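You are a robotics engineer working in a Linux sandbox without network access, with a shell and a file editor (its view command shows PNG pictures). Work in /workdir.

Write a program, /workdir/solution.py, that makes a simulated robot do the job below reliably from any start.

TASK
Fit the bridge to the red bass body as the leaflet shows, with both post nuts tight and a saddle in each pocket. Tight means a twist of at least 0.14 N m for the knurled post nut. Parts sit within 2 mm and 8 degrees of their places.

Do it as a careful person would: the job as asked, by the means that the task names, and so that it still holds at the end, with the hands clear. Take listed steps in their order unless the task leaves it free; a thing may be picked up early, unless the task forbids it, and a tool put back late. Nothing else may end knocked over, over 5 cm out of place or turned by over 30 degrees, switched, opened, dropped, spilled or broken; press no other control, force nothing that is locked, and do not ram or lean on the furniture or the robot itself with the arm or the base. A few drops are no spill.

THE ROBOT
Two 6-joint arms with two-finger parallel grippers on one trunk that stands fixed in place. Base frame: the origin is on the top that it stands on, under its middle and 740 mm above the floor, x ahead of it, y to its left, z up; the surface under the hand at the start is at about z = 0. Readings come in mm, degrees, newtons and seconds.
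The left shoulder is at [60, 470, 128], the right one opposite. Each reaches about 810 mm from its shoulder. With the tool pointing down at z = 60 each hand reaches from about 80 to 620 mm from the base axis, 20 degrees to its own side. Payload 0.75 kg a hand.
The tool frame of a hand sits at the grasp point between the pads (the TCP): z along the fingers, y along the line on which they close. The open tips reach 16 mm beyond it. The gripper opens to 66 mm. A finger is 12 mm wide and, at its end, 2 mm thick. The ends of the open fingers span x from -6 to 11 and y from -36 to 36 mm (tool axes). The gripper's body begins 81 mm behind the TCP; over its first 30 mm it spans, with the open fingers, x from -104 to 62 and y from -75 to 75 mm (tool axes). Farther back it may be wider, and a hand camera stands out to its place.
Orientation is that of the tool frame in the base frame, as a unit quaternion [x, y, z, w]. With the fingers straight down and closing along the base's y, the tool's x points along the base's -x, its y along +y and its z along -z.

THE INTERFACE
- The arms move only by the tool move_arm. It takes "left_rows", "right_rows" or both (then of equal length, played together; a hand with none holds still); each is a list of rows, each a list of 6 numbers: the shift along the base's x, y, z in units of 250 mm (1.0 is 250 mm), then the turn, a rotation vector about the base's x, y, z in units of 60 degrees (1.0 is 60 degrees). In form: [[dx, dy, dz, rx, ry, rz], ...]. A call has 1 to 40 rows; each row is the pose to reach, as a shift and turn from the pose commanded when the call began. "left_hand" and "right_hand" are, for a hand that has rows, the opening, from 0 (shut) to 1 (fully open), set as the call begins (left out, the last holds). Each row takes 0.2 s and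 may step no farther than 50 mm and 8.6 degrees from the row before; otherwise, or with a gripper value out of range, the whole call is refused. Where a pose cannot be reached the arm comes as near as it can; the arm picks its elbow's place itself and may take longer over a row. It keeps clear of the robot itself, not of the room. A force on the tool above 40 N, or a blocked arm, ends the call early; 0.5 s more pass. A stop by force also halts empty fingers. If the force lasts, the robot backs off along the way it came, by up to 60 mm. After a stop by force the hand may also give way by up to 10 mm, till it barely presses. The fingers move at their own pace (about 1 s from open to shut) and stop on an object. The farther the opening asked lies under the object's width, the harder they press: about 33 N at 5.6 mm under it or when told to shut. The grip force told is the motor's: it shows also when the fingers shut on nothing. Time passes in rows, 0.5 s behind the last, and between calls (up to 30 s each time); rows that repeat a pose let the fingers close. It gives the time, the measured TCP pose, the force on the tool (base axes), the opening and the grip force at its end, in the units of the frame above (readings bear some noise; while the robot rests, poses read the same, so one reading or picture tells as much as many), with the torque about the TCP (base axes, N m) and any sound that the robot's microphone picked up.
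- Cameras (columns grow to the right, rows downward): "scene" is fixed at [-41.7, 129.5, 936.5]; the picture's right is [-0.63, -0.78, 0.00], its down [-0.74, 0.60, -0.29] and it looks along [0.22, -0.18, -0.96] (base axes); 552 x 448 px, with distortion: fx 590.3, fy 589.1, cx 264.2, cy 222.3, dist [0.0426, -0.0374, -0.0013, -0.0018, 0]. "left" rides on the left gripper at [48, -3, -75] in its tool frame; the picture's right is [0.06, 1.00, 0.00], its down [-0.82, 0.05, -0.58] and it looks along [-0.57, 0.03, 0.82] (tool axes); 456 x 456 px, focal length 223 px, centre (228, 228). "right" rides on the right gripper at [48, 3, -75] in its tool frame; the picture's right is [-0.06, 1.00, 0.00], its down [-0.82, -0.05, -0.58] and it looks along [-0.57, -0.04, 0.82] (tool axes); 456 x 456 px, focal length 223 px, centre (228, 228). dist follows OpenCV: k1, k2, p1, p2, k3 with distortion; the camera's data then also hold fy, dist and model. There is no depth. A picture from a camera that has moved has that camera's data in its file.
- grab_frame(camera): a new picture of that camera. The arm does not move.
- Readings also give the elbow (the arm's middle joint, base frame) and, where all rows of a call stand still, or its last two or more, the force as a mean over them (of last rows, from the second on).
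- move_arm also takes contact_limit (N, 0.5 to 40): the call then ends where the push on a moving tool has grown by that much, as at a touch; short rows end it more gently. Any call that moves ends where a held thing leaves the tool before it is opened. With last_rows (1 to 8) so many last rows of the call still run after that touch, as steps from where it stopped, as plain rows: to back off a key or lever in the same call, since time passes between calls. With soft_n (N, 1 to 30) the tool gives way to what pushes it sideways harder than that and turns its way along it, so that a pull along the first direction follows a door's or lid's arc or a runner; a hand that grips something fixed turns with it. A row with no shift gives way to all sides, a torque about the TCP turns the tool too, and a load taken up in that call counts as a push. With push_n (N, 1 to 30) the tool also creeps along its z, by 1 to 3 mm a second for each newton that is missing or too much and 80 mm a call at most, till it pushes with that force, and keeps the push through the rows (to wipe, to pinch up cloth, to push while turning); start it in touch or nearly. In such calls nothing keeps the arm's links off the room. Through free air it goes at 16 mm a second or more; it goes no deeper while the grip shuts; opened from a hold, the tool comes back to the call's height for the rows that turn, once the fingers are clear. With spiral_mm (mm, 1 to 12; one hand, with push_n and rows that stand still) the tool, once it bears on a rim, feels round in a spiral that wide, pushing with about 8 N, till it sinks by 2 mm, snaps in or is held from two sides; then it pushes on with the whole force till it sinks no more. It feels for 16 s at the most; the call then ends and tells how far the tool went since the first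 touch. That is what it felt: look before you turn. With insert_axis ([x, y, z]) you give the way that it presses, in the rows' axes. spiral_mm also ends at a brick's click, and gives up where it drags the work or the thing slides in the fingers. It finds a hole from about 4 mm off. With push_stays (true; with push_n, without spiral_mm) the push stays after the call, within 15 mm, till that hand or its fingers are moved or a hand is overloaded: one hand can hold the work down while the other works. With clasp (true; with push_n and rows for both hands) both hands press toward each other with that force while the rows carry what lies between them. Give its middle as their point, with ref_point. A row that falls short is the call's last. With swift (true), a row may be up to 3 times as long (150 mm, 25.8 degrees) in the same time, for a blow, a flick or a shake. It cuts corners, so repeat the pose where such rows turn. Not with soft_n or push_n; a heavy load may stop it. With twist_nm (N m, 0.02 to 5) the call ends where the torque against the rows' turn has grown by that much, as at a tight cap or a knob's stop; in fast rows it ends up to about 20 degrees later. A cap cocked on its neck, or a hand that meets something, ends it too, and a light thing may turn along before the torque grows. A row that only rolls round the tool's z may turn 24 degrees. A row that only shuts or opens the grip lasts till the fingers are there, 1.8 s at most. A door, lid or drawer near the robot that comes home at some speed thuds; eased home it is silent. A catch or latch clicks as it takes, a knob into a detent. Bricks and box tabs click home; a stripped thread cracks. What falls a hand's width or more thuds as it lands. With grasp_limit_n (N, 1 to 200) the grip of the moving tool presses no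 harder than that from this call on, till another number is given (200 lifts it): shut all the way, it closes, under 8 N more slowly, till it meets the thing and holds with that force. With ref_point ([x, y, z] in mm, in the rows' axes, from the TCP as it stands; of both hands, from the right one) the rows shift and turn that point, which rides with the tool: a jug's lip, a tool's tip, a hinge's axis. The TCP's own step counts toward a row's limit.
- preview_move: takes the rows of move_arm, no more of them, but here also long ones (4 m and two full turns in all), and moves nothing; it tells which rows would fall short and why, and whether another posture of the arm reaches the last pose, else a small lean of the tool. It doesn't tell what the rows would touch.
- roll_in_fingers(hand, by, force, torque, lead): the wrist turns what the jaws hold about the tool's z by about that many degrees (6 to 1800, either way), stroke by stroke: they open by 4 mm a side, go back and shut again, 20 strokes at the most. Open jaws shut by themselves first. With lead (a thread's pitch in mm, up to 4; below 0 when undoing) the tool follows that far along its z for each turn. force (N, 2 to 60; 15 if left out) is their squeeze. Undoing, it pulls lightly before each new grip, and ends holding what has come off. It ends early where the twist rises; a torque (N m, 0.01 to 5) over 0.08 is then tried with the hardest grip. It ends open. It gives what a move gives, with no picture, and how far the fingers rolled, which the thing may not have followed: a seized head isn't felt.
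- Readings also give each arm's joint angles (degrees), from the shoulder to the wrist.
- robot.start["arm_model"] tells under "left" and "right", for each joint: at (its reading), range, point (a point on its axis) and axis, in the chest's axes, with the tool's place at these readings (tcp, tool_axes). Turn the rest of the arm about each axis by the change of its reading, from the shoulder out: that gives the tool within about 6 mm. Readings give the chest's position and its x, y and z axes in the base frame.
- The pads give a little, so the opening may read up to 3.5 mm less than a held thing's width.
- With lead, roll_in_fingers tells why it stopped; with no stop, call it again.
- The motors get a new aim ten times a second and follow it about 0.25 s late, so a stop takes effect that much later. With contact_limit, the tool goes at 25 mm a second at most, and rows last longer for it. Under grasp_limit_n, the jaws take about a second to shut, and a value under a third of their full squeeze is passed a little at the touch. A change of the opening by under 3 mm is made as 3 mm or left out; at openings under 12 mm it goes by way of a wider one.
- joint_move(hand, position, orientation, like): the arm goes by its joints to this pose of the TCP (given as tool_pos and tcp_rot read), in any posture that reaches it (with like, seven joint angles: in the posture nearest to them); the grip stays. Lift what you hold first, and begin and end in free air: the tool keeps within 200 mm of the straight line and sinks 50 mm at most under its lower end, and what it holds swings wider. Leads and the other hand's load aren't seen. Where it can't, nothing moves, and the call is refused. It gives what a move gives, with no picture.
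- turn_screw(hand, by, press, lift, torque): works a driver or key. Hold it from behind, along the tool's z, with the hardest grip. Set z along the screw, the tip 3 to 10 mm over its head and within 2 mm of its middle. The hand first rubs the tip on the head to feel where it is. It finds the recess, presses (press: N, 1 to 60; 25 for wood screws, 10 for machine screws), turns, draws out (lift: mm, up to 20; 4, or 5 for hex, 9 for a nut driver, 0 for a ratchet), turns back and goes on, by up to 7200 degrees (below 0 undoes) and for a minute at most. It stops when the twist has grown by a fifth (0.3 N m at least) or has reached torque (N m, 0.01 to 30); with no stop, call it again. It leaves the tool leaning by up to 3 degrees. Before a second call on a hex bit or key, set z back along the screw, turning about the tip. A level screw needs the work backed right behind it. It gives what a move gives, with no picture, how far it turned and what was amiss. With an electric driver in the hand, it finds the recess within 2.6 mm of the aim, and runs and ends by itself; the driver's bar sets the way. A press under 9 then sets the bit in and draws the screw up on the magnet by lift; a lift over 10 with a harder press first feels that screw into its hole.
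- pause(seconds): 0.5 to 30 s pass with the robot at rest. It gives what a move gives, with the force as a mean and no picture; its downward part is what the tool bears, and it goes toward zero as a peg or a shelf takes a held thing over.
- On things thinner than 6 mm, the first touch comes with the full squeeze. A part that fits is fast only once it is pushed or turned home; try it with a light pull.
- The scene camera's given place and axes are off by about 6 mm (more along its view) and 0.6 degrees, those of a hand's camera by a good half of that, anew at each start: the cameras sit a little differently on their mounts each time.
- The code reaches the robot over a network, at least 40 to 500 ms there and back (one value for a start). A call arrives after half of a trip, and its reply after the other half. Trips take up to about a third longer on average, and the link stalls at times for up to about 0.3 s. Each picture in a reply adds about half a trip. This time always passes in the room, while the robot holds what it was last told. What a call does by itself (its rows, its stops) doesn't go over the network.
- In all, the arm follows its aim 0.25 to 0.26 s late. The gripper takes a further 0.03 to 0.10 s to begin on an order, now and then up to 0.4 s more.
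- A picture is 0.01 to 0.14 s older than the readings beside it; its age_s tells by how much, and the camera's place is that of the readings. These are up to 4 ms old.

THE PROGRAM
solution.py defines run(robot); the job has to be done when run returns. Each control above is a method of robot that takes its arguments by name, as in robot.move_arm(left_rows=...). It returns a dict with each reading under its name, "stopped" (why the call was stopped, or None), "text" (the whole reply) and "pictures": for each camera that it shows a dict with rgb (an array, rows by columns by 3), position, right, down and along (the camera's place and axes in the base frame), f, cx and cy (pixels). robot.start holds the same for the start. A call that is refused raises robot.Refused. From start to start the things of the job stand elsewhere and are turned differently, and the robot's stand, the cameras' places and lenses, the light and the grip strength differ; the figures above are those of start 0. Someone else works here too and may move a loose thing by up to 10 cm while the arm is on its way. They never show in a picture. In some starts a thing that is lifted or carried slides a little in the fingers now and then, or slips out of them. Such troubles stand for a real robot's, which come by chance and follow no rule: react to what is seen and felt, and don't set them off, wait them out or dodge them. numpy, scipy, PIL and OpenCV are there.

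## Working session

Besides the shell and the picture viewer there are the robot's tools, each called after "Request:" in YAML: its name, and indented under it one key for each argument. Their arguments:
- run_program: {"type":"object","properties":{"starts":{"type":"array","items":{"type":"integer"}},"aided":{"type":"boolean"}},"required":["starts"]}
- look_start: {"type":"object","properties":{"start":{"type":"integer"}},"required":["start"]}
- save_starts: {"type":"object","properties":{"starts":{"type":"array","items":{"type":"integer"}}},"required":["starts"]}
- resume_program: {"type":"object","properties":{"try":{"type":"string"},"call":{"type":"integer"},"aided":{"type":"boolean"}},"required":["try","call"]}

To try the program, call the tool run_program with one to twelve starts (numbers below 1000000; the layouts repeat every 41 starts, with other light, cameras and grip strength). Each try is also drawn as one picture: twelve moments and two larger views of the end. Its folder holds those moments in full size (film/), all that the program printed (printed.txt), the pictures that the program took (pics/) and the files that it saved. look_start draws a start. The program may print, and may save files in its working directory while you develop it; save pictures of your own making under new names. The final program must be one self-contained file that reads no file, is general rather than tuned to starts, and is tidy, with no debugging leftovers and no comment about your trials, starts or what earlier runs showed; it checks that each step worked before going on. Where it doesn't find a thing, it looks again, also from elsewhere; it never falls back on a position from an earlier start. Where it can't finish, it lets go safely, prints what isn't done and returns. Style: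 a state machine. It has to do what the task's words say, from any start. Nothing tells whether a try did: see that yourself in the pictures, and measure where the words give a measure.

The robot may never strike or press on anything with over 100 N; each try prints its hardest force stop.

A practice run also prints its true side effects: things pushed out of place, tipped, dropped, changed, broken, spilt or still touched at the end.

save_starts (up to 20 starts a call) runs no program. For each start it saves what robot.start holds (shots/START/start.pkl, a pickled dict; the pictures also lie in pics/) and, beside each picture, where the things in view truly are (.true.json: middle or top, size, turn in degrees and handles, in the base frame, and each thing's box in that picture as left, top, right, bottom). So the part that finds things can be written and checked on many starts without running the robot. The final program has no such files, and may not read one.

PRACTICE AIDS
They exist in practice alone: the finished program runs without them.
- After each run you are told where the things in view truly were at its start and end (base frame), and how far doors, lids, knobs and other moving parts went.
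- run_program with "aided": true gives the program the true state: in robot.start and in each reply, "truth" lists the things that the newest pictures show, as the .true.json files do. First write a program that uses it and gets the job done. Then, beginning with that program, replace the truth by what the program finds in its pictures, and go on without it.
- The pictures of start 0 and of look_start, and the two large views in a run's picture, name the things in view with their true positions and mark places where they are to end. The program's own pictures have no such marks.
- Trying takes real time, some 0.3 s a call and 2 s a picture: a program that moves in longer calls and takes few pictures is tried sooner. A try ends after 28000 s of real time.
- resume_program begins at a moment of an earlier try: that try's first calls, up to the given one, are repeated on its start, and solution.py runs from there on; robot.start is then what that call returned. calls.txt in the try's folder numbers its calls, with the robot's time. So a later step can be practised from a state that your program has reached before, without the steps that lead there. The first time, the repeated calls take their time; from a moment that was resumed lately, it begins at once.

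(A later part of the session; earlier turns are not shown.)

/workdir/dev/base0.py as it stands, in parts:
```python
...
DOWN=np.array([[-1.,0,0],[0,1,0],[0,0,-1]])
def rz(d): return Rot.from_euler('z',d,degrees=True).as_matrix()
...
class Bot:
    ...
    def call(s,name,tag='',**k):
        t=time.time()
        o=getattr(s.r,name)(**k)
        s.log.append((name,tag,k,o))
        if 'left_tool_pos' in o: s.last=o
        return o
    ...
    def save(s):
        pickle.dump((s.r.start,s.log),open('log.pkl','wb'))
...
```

```bash
cd /workdir; cat > dev/mont.py <<'E'
import sys,cv2,numpy as np,glob,os
# mont.py out cols scale files...
def mont(out,cols,sc,files,crop=None,rot=False):
    ims=[]
    for f in files:
        i=cv2.imread(f) if isinstance(f,str) else f
        if crop: i=i[crop[1]:crop[3],crop[0]:crop[2]]
        if rot: i=i[::-1,::-1]
        i=cv2.resize(i,None,fx=sc,fy=sc,interpolation=cv2.INTER_CUBIC)
        if isinstance(f,str): cv2.putText(i,os.path.basename(f)[:-4],(3,14),0,0.5,(255,255,0),1)
        ims.append(i)
    H=max(i.shape[0] for i in ims);W=max(i.shape[1] for i in ims)
    ims=[cv2.copyMakeBorder(i,0,H-i.shape[0],0,W-i.shape[1],0) for i in ims]
    while len(ims)%cols: ims.append(ims[0]*0)
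    cv2.imwrite(out,np.vstack([np.hstack(ims[r:r+cols]) for r in range(0,len(ims),cols)]))
if __name__=='__main__':
    a=sys.argv[1:]; crop=None; rot=False
    if a[0].startswith('c='): crop=list(map(int,a.pop(0)[2:].split(',')))
    if a[0]=='rot': rot=True; a.pop(0)
    mont(a[0],int(a[1]),float(a[2]),a[3:],crop,rot)
E
ls runs/005_start4/pics/*.png | tr '\n' ' '; F=($(ls runs/005_start4/pics/*right.png)); python3 dev/mont.py rot tmp/a.png 2 1.8 ${F[1]} ${F[2]} ${F[3]} ${F[4]}
```

```text
runs/005_start4/pics/000_left.png runs/005_start4/pics/000_right.png runs/005_start4/pics/000_scene.png runs/005_start4/pics/003_right.png runs/005_start4/pics/008_right.png runs/005_start4/pics/011_right.png runs/005_start4/pics/015_right.png runs/005_start4/pics/018_right.png runs/005_start4/pics/022_right.png runs/005_start4/pics/025_right.png runs/005_start4/pics/029_right.png runs/005_start4/pics/032_right.png runs/005_start4/pics/036_right.png runs/005_start4/pics/040_left.png runs/005_start4/pics/043_left.png runs/005_start4/pics/047_left.png runs/005_start4/pics/050_left.png runs/005_start4/pics/054_left.png runs/005_start4/pics/057_left.png runs/005_start4/pics/061_left.png runs/005_start4/pics/064_left.png 
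```

View /workdir/tmp/a.png

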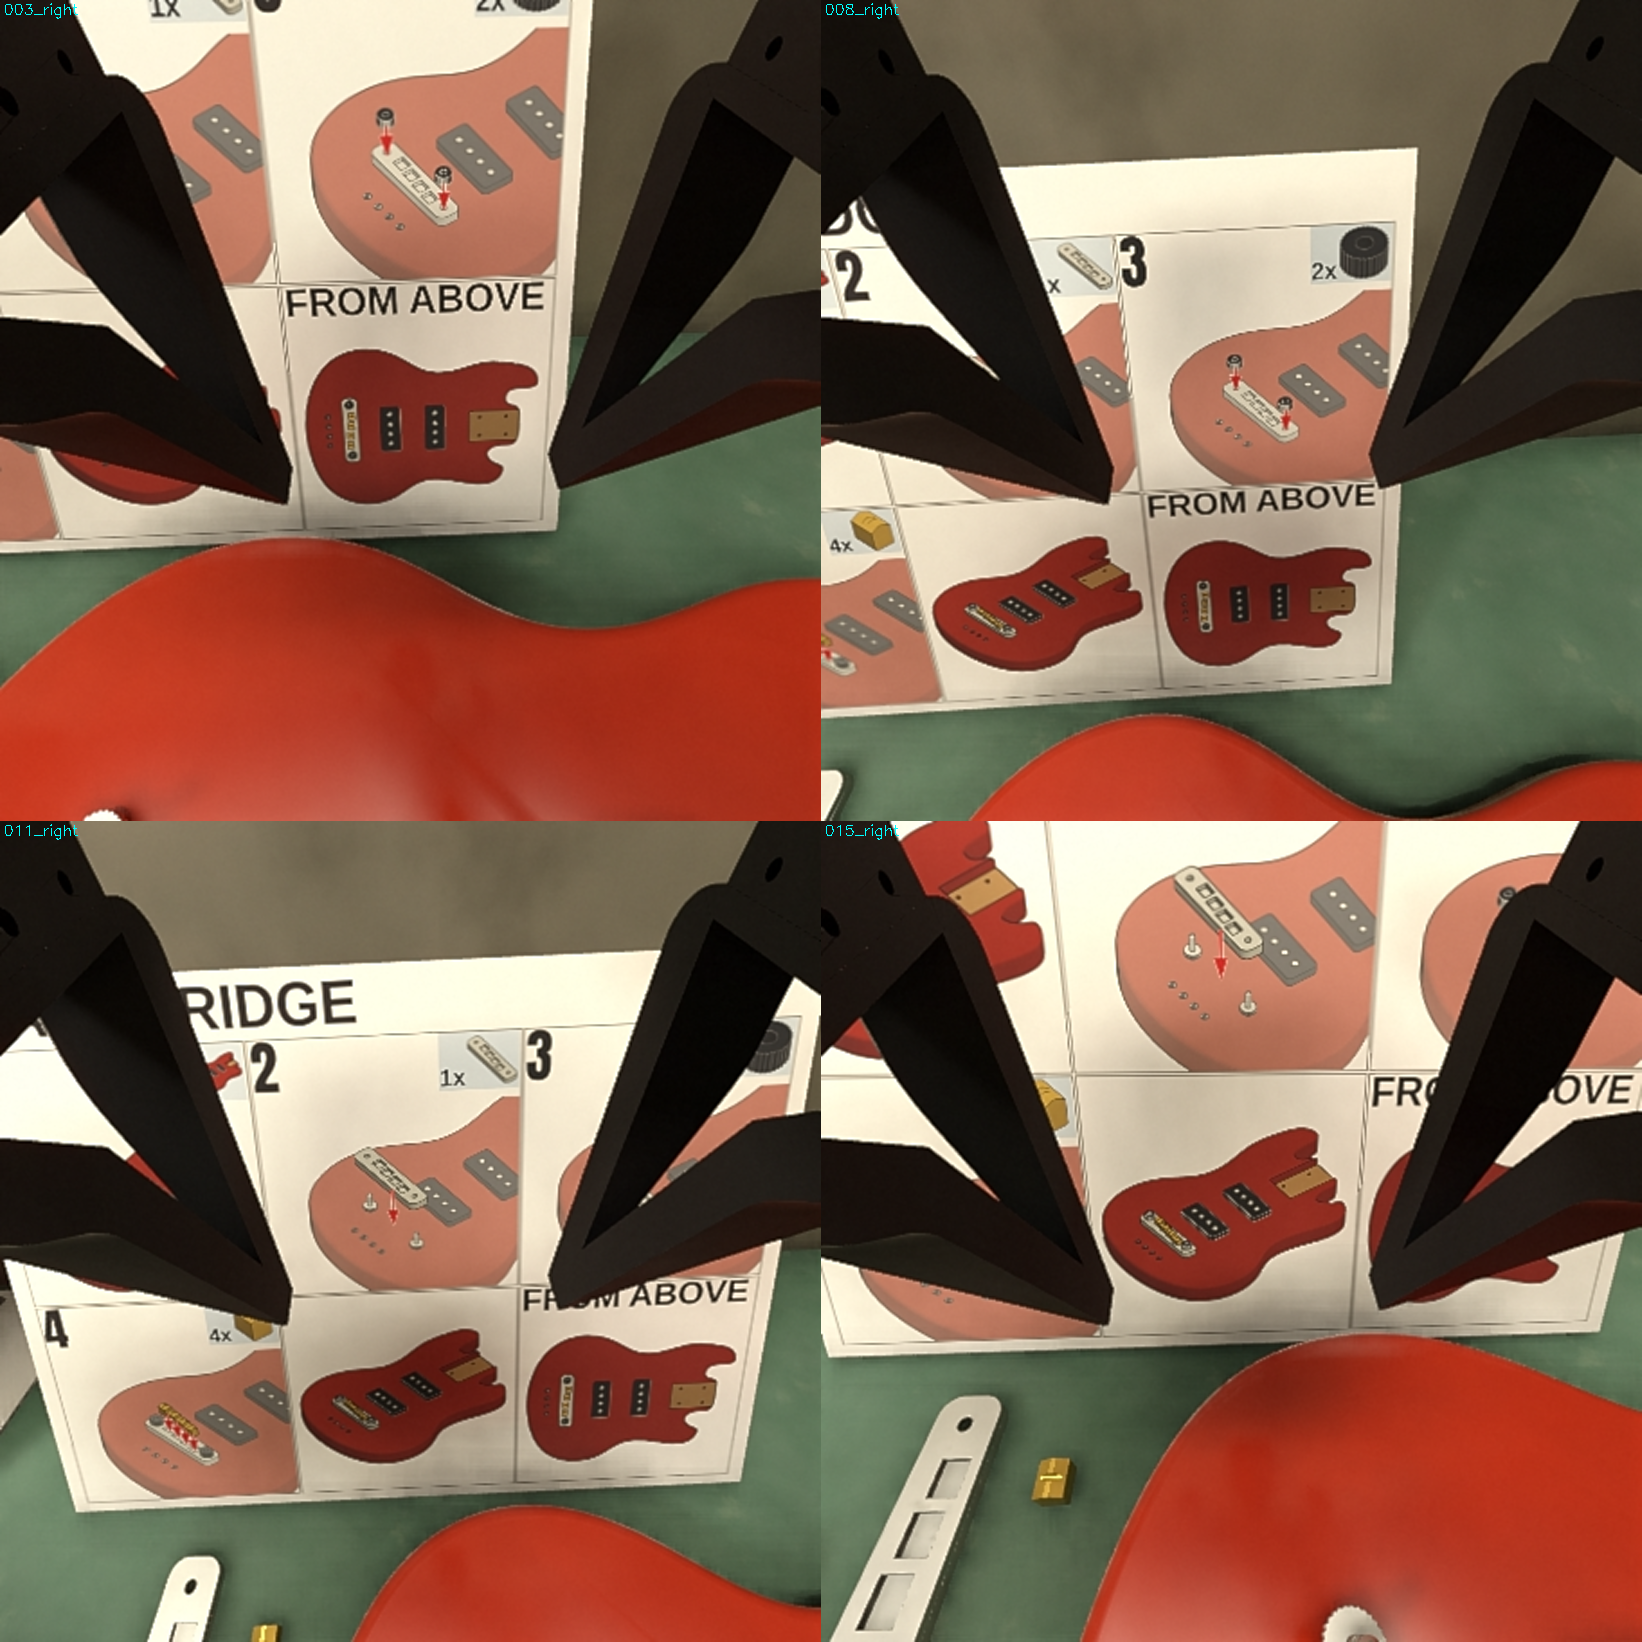

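```bash
cd /workdir; P=runs/005_start4/pics; python3 dev/mont.py c=0,0,456,300 tmp/a.png 2 2 $P/022_right.png $P/025_right.png $P/029_right.png $P/032_right.png $P/043_left.png $P/047_left.png; python3 dev/mont.py c=128,40,328,240 tmp/b.png 3 3 $P/050_left.png $P/054_left.png $P/057_left.png $P/061_left.png $P/064_left.png $P/040_left.png
```

```text
(no output)
```

View /workdir/tmp/a.png

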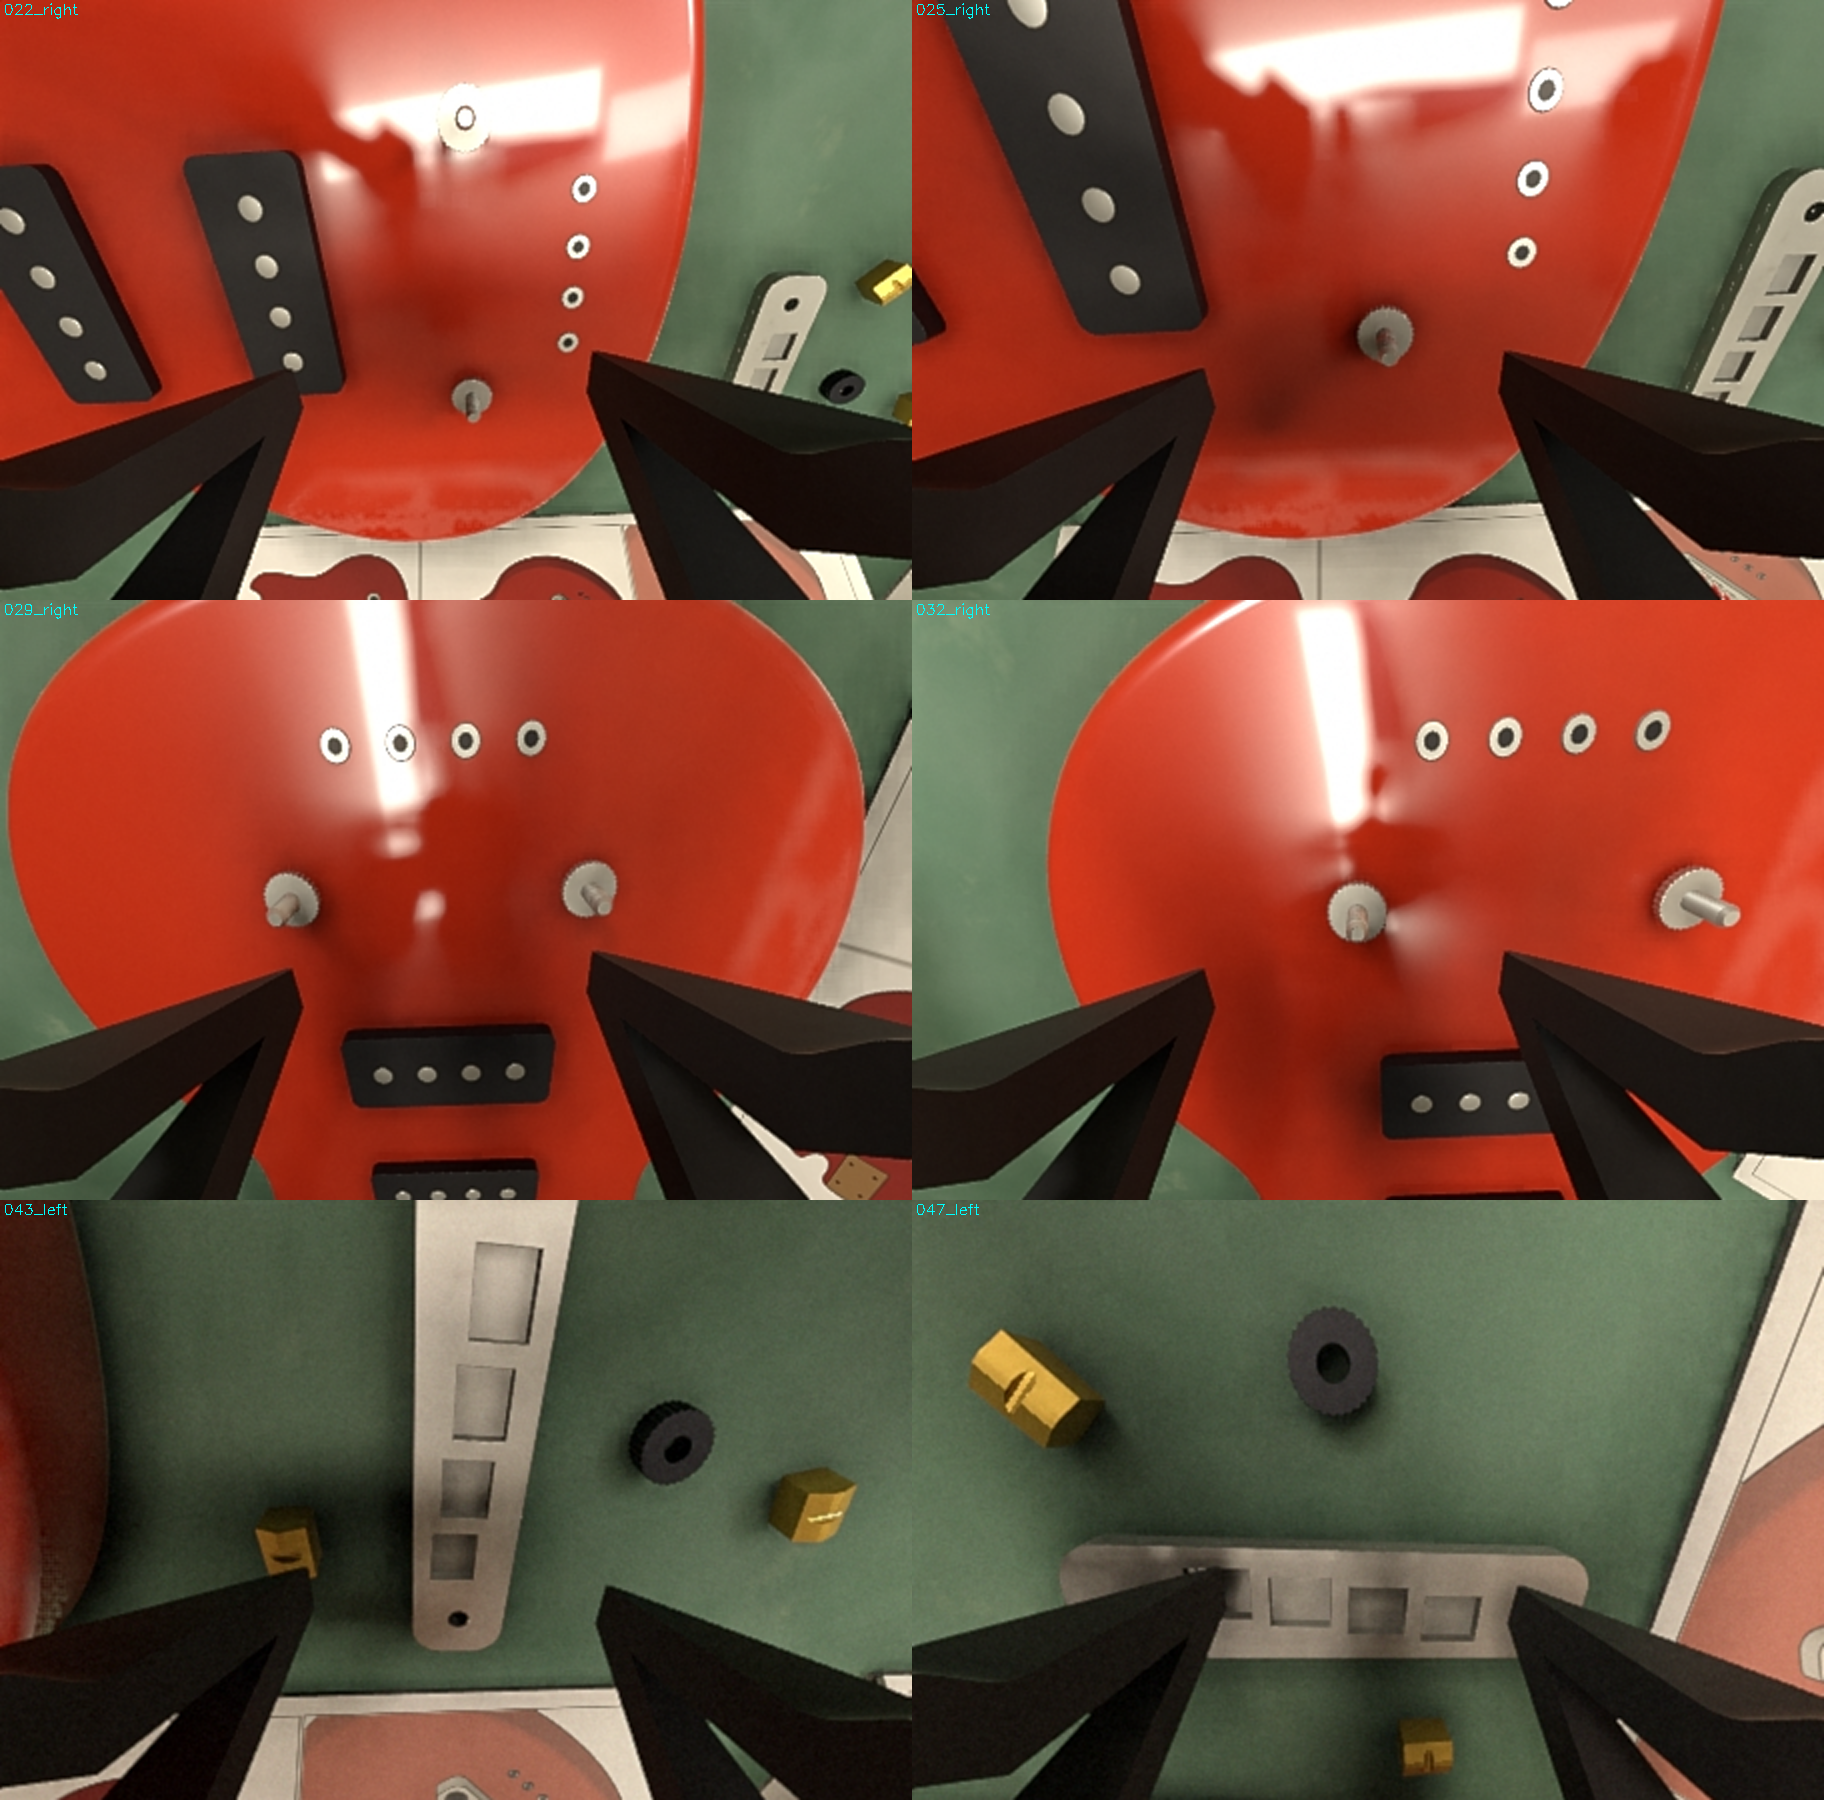

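View /workdir/tmp/b.png

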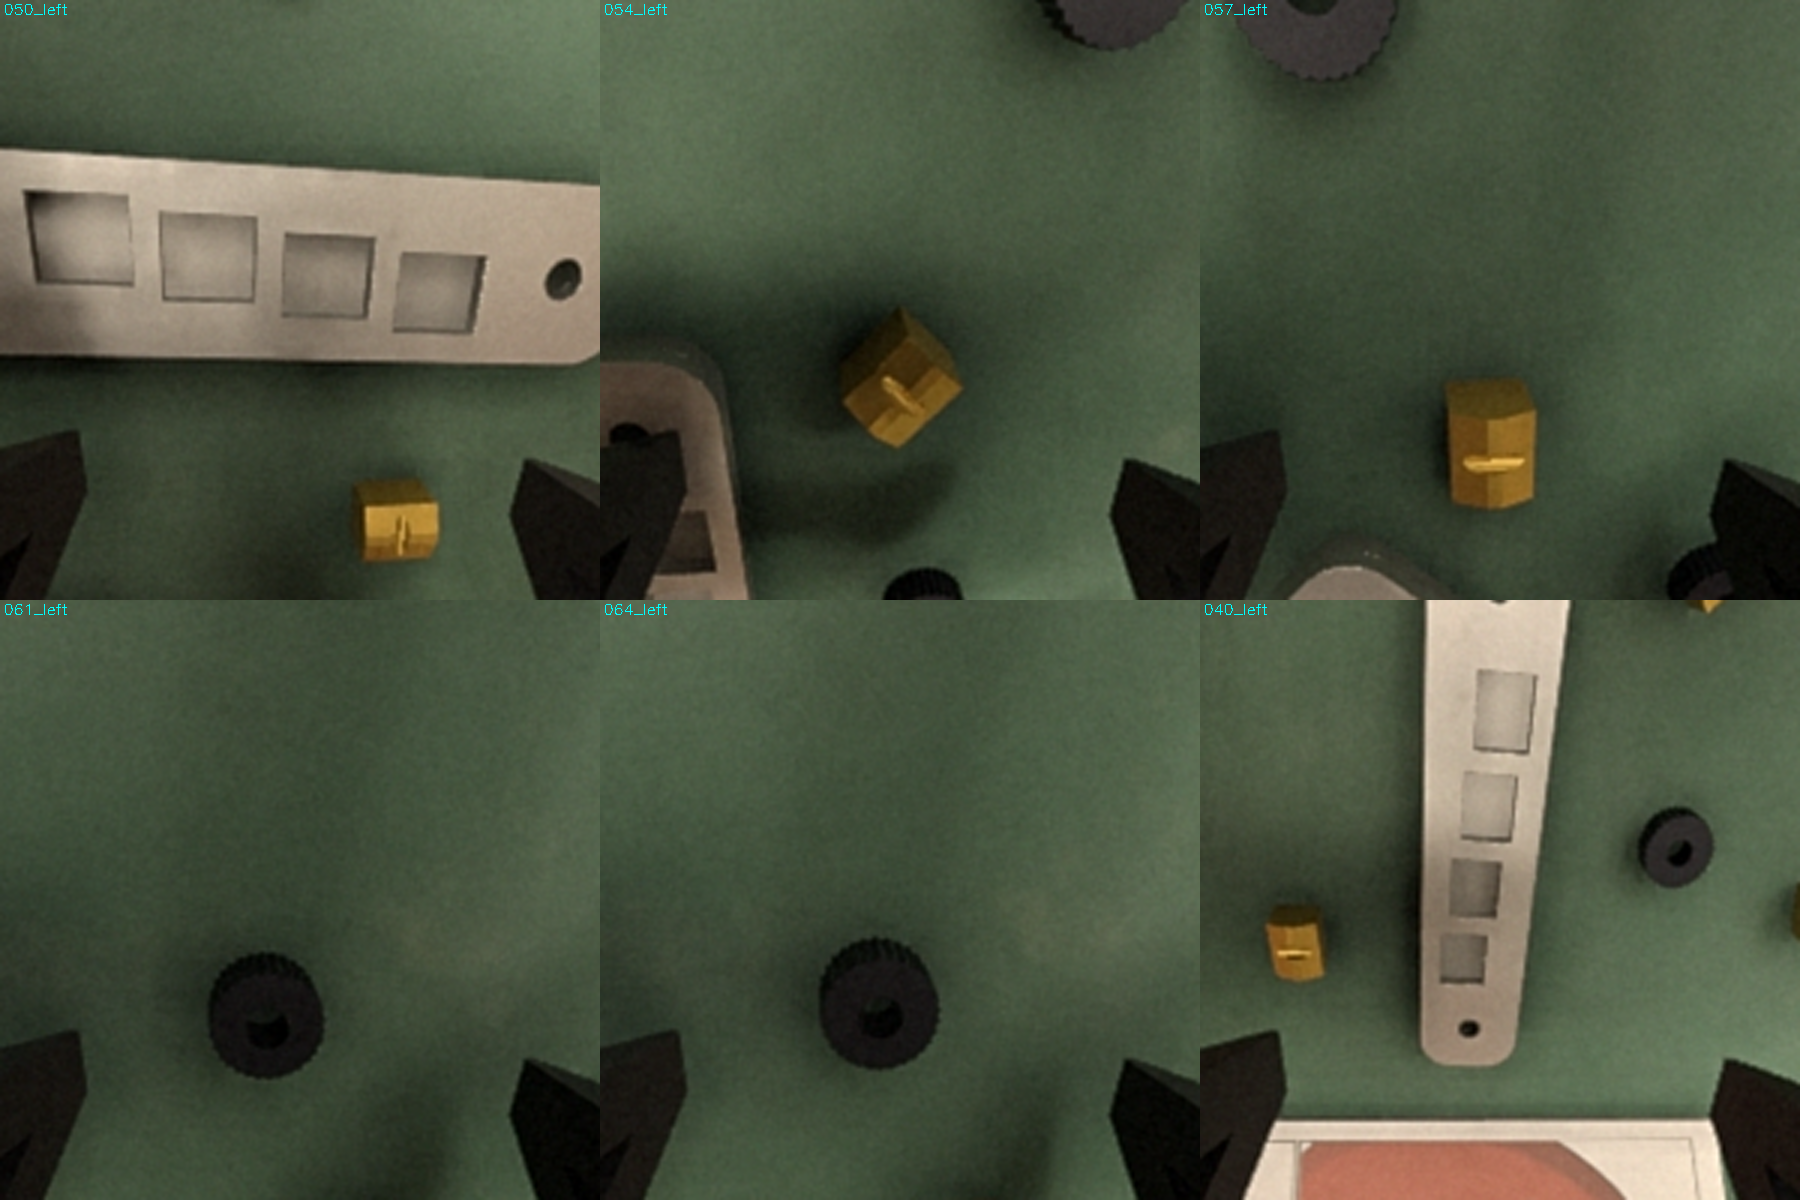

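```bash
cd /workdir; cat > dev/kin.py <<'E'
class Kin:
    def __init__(s,start,h):
        m=start['arm_model'][h]; k=[0,1,3,4,5,6]
        C=np.array(start['chest axes'],float).T; c=np.array(start['chest position'],float)
        s.q0=np.array(m['at'])[k]; s.lim=np.array(m['range'])[k]
        s.pt=np.array(m['point'])[k]+np.array([0,0,128.]); s.ax=np.array(m['axis'])[k]
        s.ax/=np.linalg.norm(s.ax,axis=1)[:,None]
        s.p0=np.array(m['tcp'])+np.array([0,0,128.])
        u,_,v=np.linalg.svd(np.array(m['tool_axes']).T); s.R0=u@v
    def fk(s,q,jac=False):
        R=np.eye(3); t=np.zeros(3); A=[];P=[]
        for a,p,d in zip(s.ax,s.pt,np.radians(q-s.q0)):
            A.append(R@a);P.append(R@p+t)
            Q=Rot.from_rotvec(a*d).as_matrix()
            t=t+R@(p-Q@p); R=R@Q
        p=R@s.p0+t; R=R@s.R0
        if not jac: return p,R
        A=np.array(A);P=np.array(P)
        return p,R,np.vstack([np.cross(A,p-P).T*np.pi/180,A.T])
    def ik(s,p,R,q):
        q=np.array(q,float)
        for i in range(60):
            p1,R1,J=s.fk(q,True)
            e=np.r_[p-p1,Rot.from_matrix(R@R1.T).as_rotvec(degrees=True)]
            if np.abs(e).max()<1e-4: break
            d=np.linalg.solve(J.T@J+1e-4*np.eye(6),J.T@e)
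            q+=d*min(1,15/np.abs(d).max())
        return q
def qof(o,h): return np.array(o[h+'_joint angles'])[[0,1,3,4,5,6]]
class JArm:
    def __init__(s,b,h):
        s.b=b;s.h=h;s.k=Kin(b.r.start,h); s.qc=s.k.q0.copy()
    def path(s,qs,tag='',hand=None,**k):
        p0,R0=s.k.fk(s.qc); rows=[]
        for q in qs:
            p,R=s.k.fk(q); rows.append(list(np.r_[(p-p0)/250,Rot.from_matrix(R@R0.T).as_rotvec(degrees=True)/60]))
        k[s.h+'_rows']=rows
        if hand is not None: k[s.h+'_hand']=hand
        s.qc=np.array(qs[-1],float)
        return s.b.call('move_arm',(tag,s.h,s.qc.copy()),**k)
    def to(s,q,hold=0,tag='',**k):
        p0,R0=s.k.fk(s.qc); p,R=s.k.fk(q)
        n=int(max(1,np.ceil(np.linalg.norm(p-p0)/25),np.ceil(np.abs(q-s.qc).max()/5),np.ceil(np.degrees(Rot.from_matrix(R@R0.T).magnitude())/6)))
        return s.path([s.qc+(q-s.qc)*min(1,(i+1)/n) for i in range(n+hold)],tag,**k)
    def go(s,p,R,**k):
        return s.to(s.k.ik(np.array(p,float),R,s.qc),**k)
E
cat > dev/e2.py <<'E'
def run(robot):
    b=Bot(robot)
    try:
        a=JArm(b,'right')
        a.go([283,-100,150],rz(-90)@DOWN,hold=2)
        q0=a.qc.copy()
        b.call('grab_frame',camera='right')
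        for j in range(6):
            amp=[2,2.5,2.5,4,4,4][j]
            seq=np.r_[np.arange(1,7),np.arange(5,-7,-1),np.arange(-5,1)]/6*amp
            for v in seq:
                q=q0.copy(); q[j]+=v
                a.to(q,hold=1,tag=j)
                b.call('grab_frame',camera='right')
    finally:
        b.save()
E
cat dev/base0.py dev/kin.py dev/e2.py > solution.py
```

```text
(no output)
```

Request:
run_program:
  starts: [4]

```text
start 4: the program ran to its end; ended at 214 s after 290 calls; force stops 0; side effects: none; picture: runs/006_start4/film.png
truly, at the start (base frame, mm): bridge bar middle [360.0, 64.0, 5.0], turned -91.0 degrees; brass saddle middle [386.0, 16.0, 8.0], turned 92.0 degrees; brass saddle middle [303.0, 107.0, 8.0], turned 45.0 degrees; brass saddle middle [121.0, 156.0, 8.0], turned 85.0 degrees; brass saddle middle [373.0, 160.0, 8.0], turned -76.0 degrees; knurled post nut middle [252.0, 131.0, 5.0], turned -58.0 degrees; knurled post nut middle [359.0, 114.0, 5.0], turned 101.0 degrees; wound coil middle [328.0, 260.0, 6.0], turned -93.0 degrees; wound coil middle [268.0, 260.0, 6.0], turned -88.0 degrees; bridge leaflet middle [545.0, -59.0, 133.0], turned -90.0 degrees; pole piece middle [201.0, 243.0, 19.0], turned 90.0 degrees; pole piece middle [201.0, 277.0, 19.0], turned 90.0 degrees; pole piece middle [201.0, 209.0, 19.0], turned 90.0 degrees; red bass body middle [283.0, -224.0, 32.0], turned -90.0 degrees; pole piece middle [201.0, 311.0, 19.0], turned 90.0 degrees; pole piece middle [165.0, 243.0, 19.0], turned 90.0 degrees
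truly, at the end (base frame, mm): bridge bar middle [360.0, 64.0, 5.0], turned -91.0 degrees; brass saddle middle [386.0, 16.0, 8.0], turned 92.0 degrees; brass saddle middle [303.0, 107.0, 8.0], turned 45.0 degrees; brass saddle middle [121.0, 156.0, 8.0], turned 85.0 degrees; brass saddle middle [373.0, 160.0, 8.0], turned -76.0 degrees; knurled post nut middle [252.0, 131.0, 5.0], turned -58.0 degrees; knurled post nut middle [359.0, 114.0, 5.0], turned 101.0 degrees; red bass body middle [283.0, -224.0, 32.0], turned -90.0 degrees; wound coil middle [328.0, 260.0, 6.0], turned -93.0 degrees; wound coil middle [268.0, 260.0, 6.0], turned -88.0 degrees; pole piece middle [201.0, 243.0, 19.0], turned 90.0 degrees; pole piece middle [201.0, 277.0, 19.0], turned 90.0 degrees; pole piece middle [201.0, 209.0, 19.0], turned 90.0 degrees; pole piece middle [201.0, 311.0, 19.0], turned 90.0 degrees; bridge leaflet middle [545.0, -59.0, 133.0], turned -90.0 degrees; pole piece middle [165.0, 243.0, 19.0], turned 90.0 degrees
```

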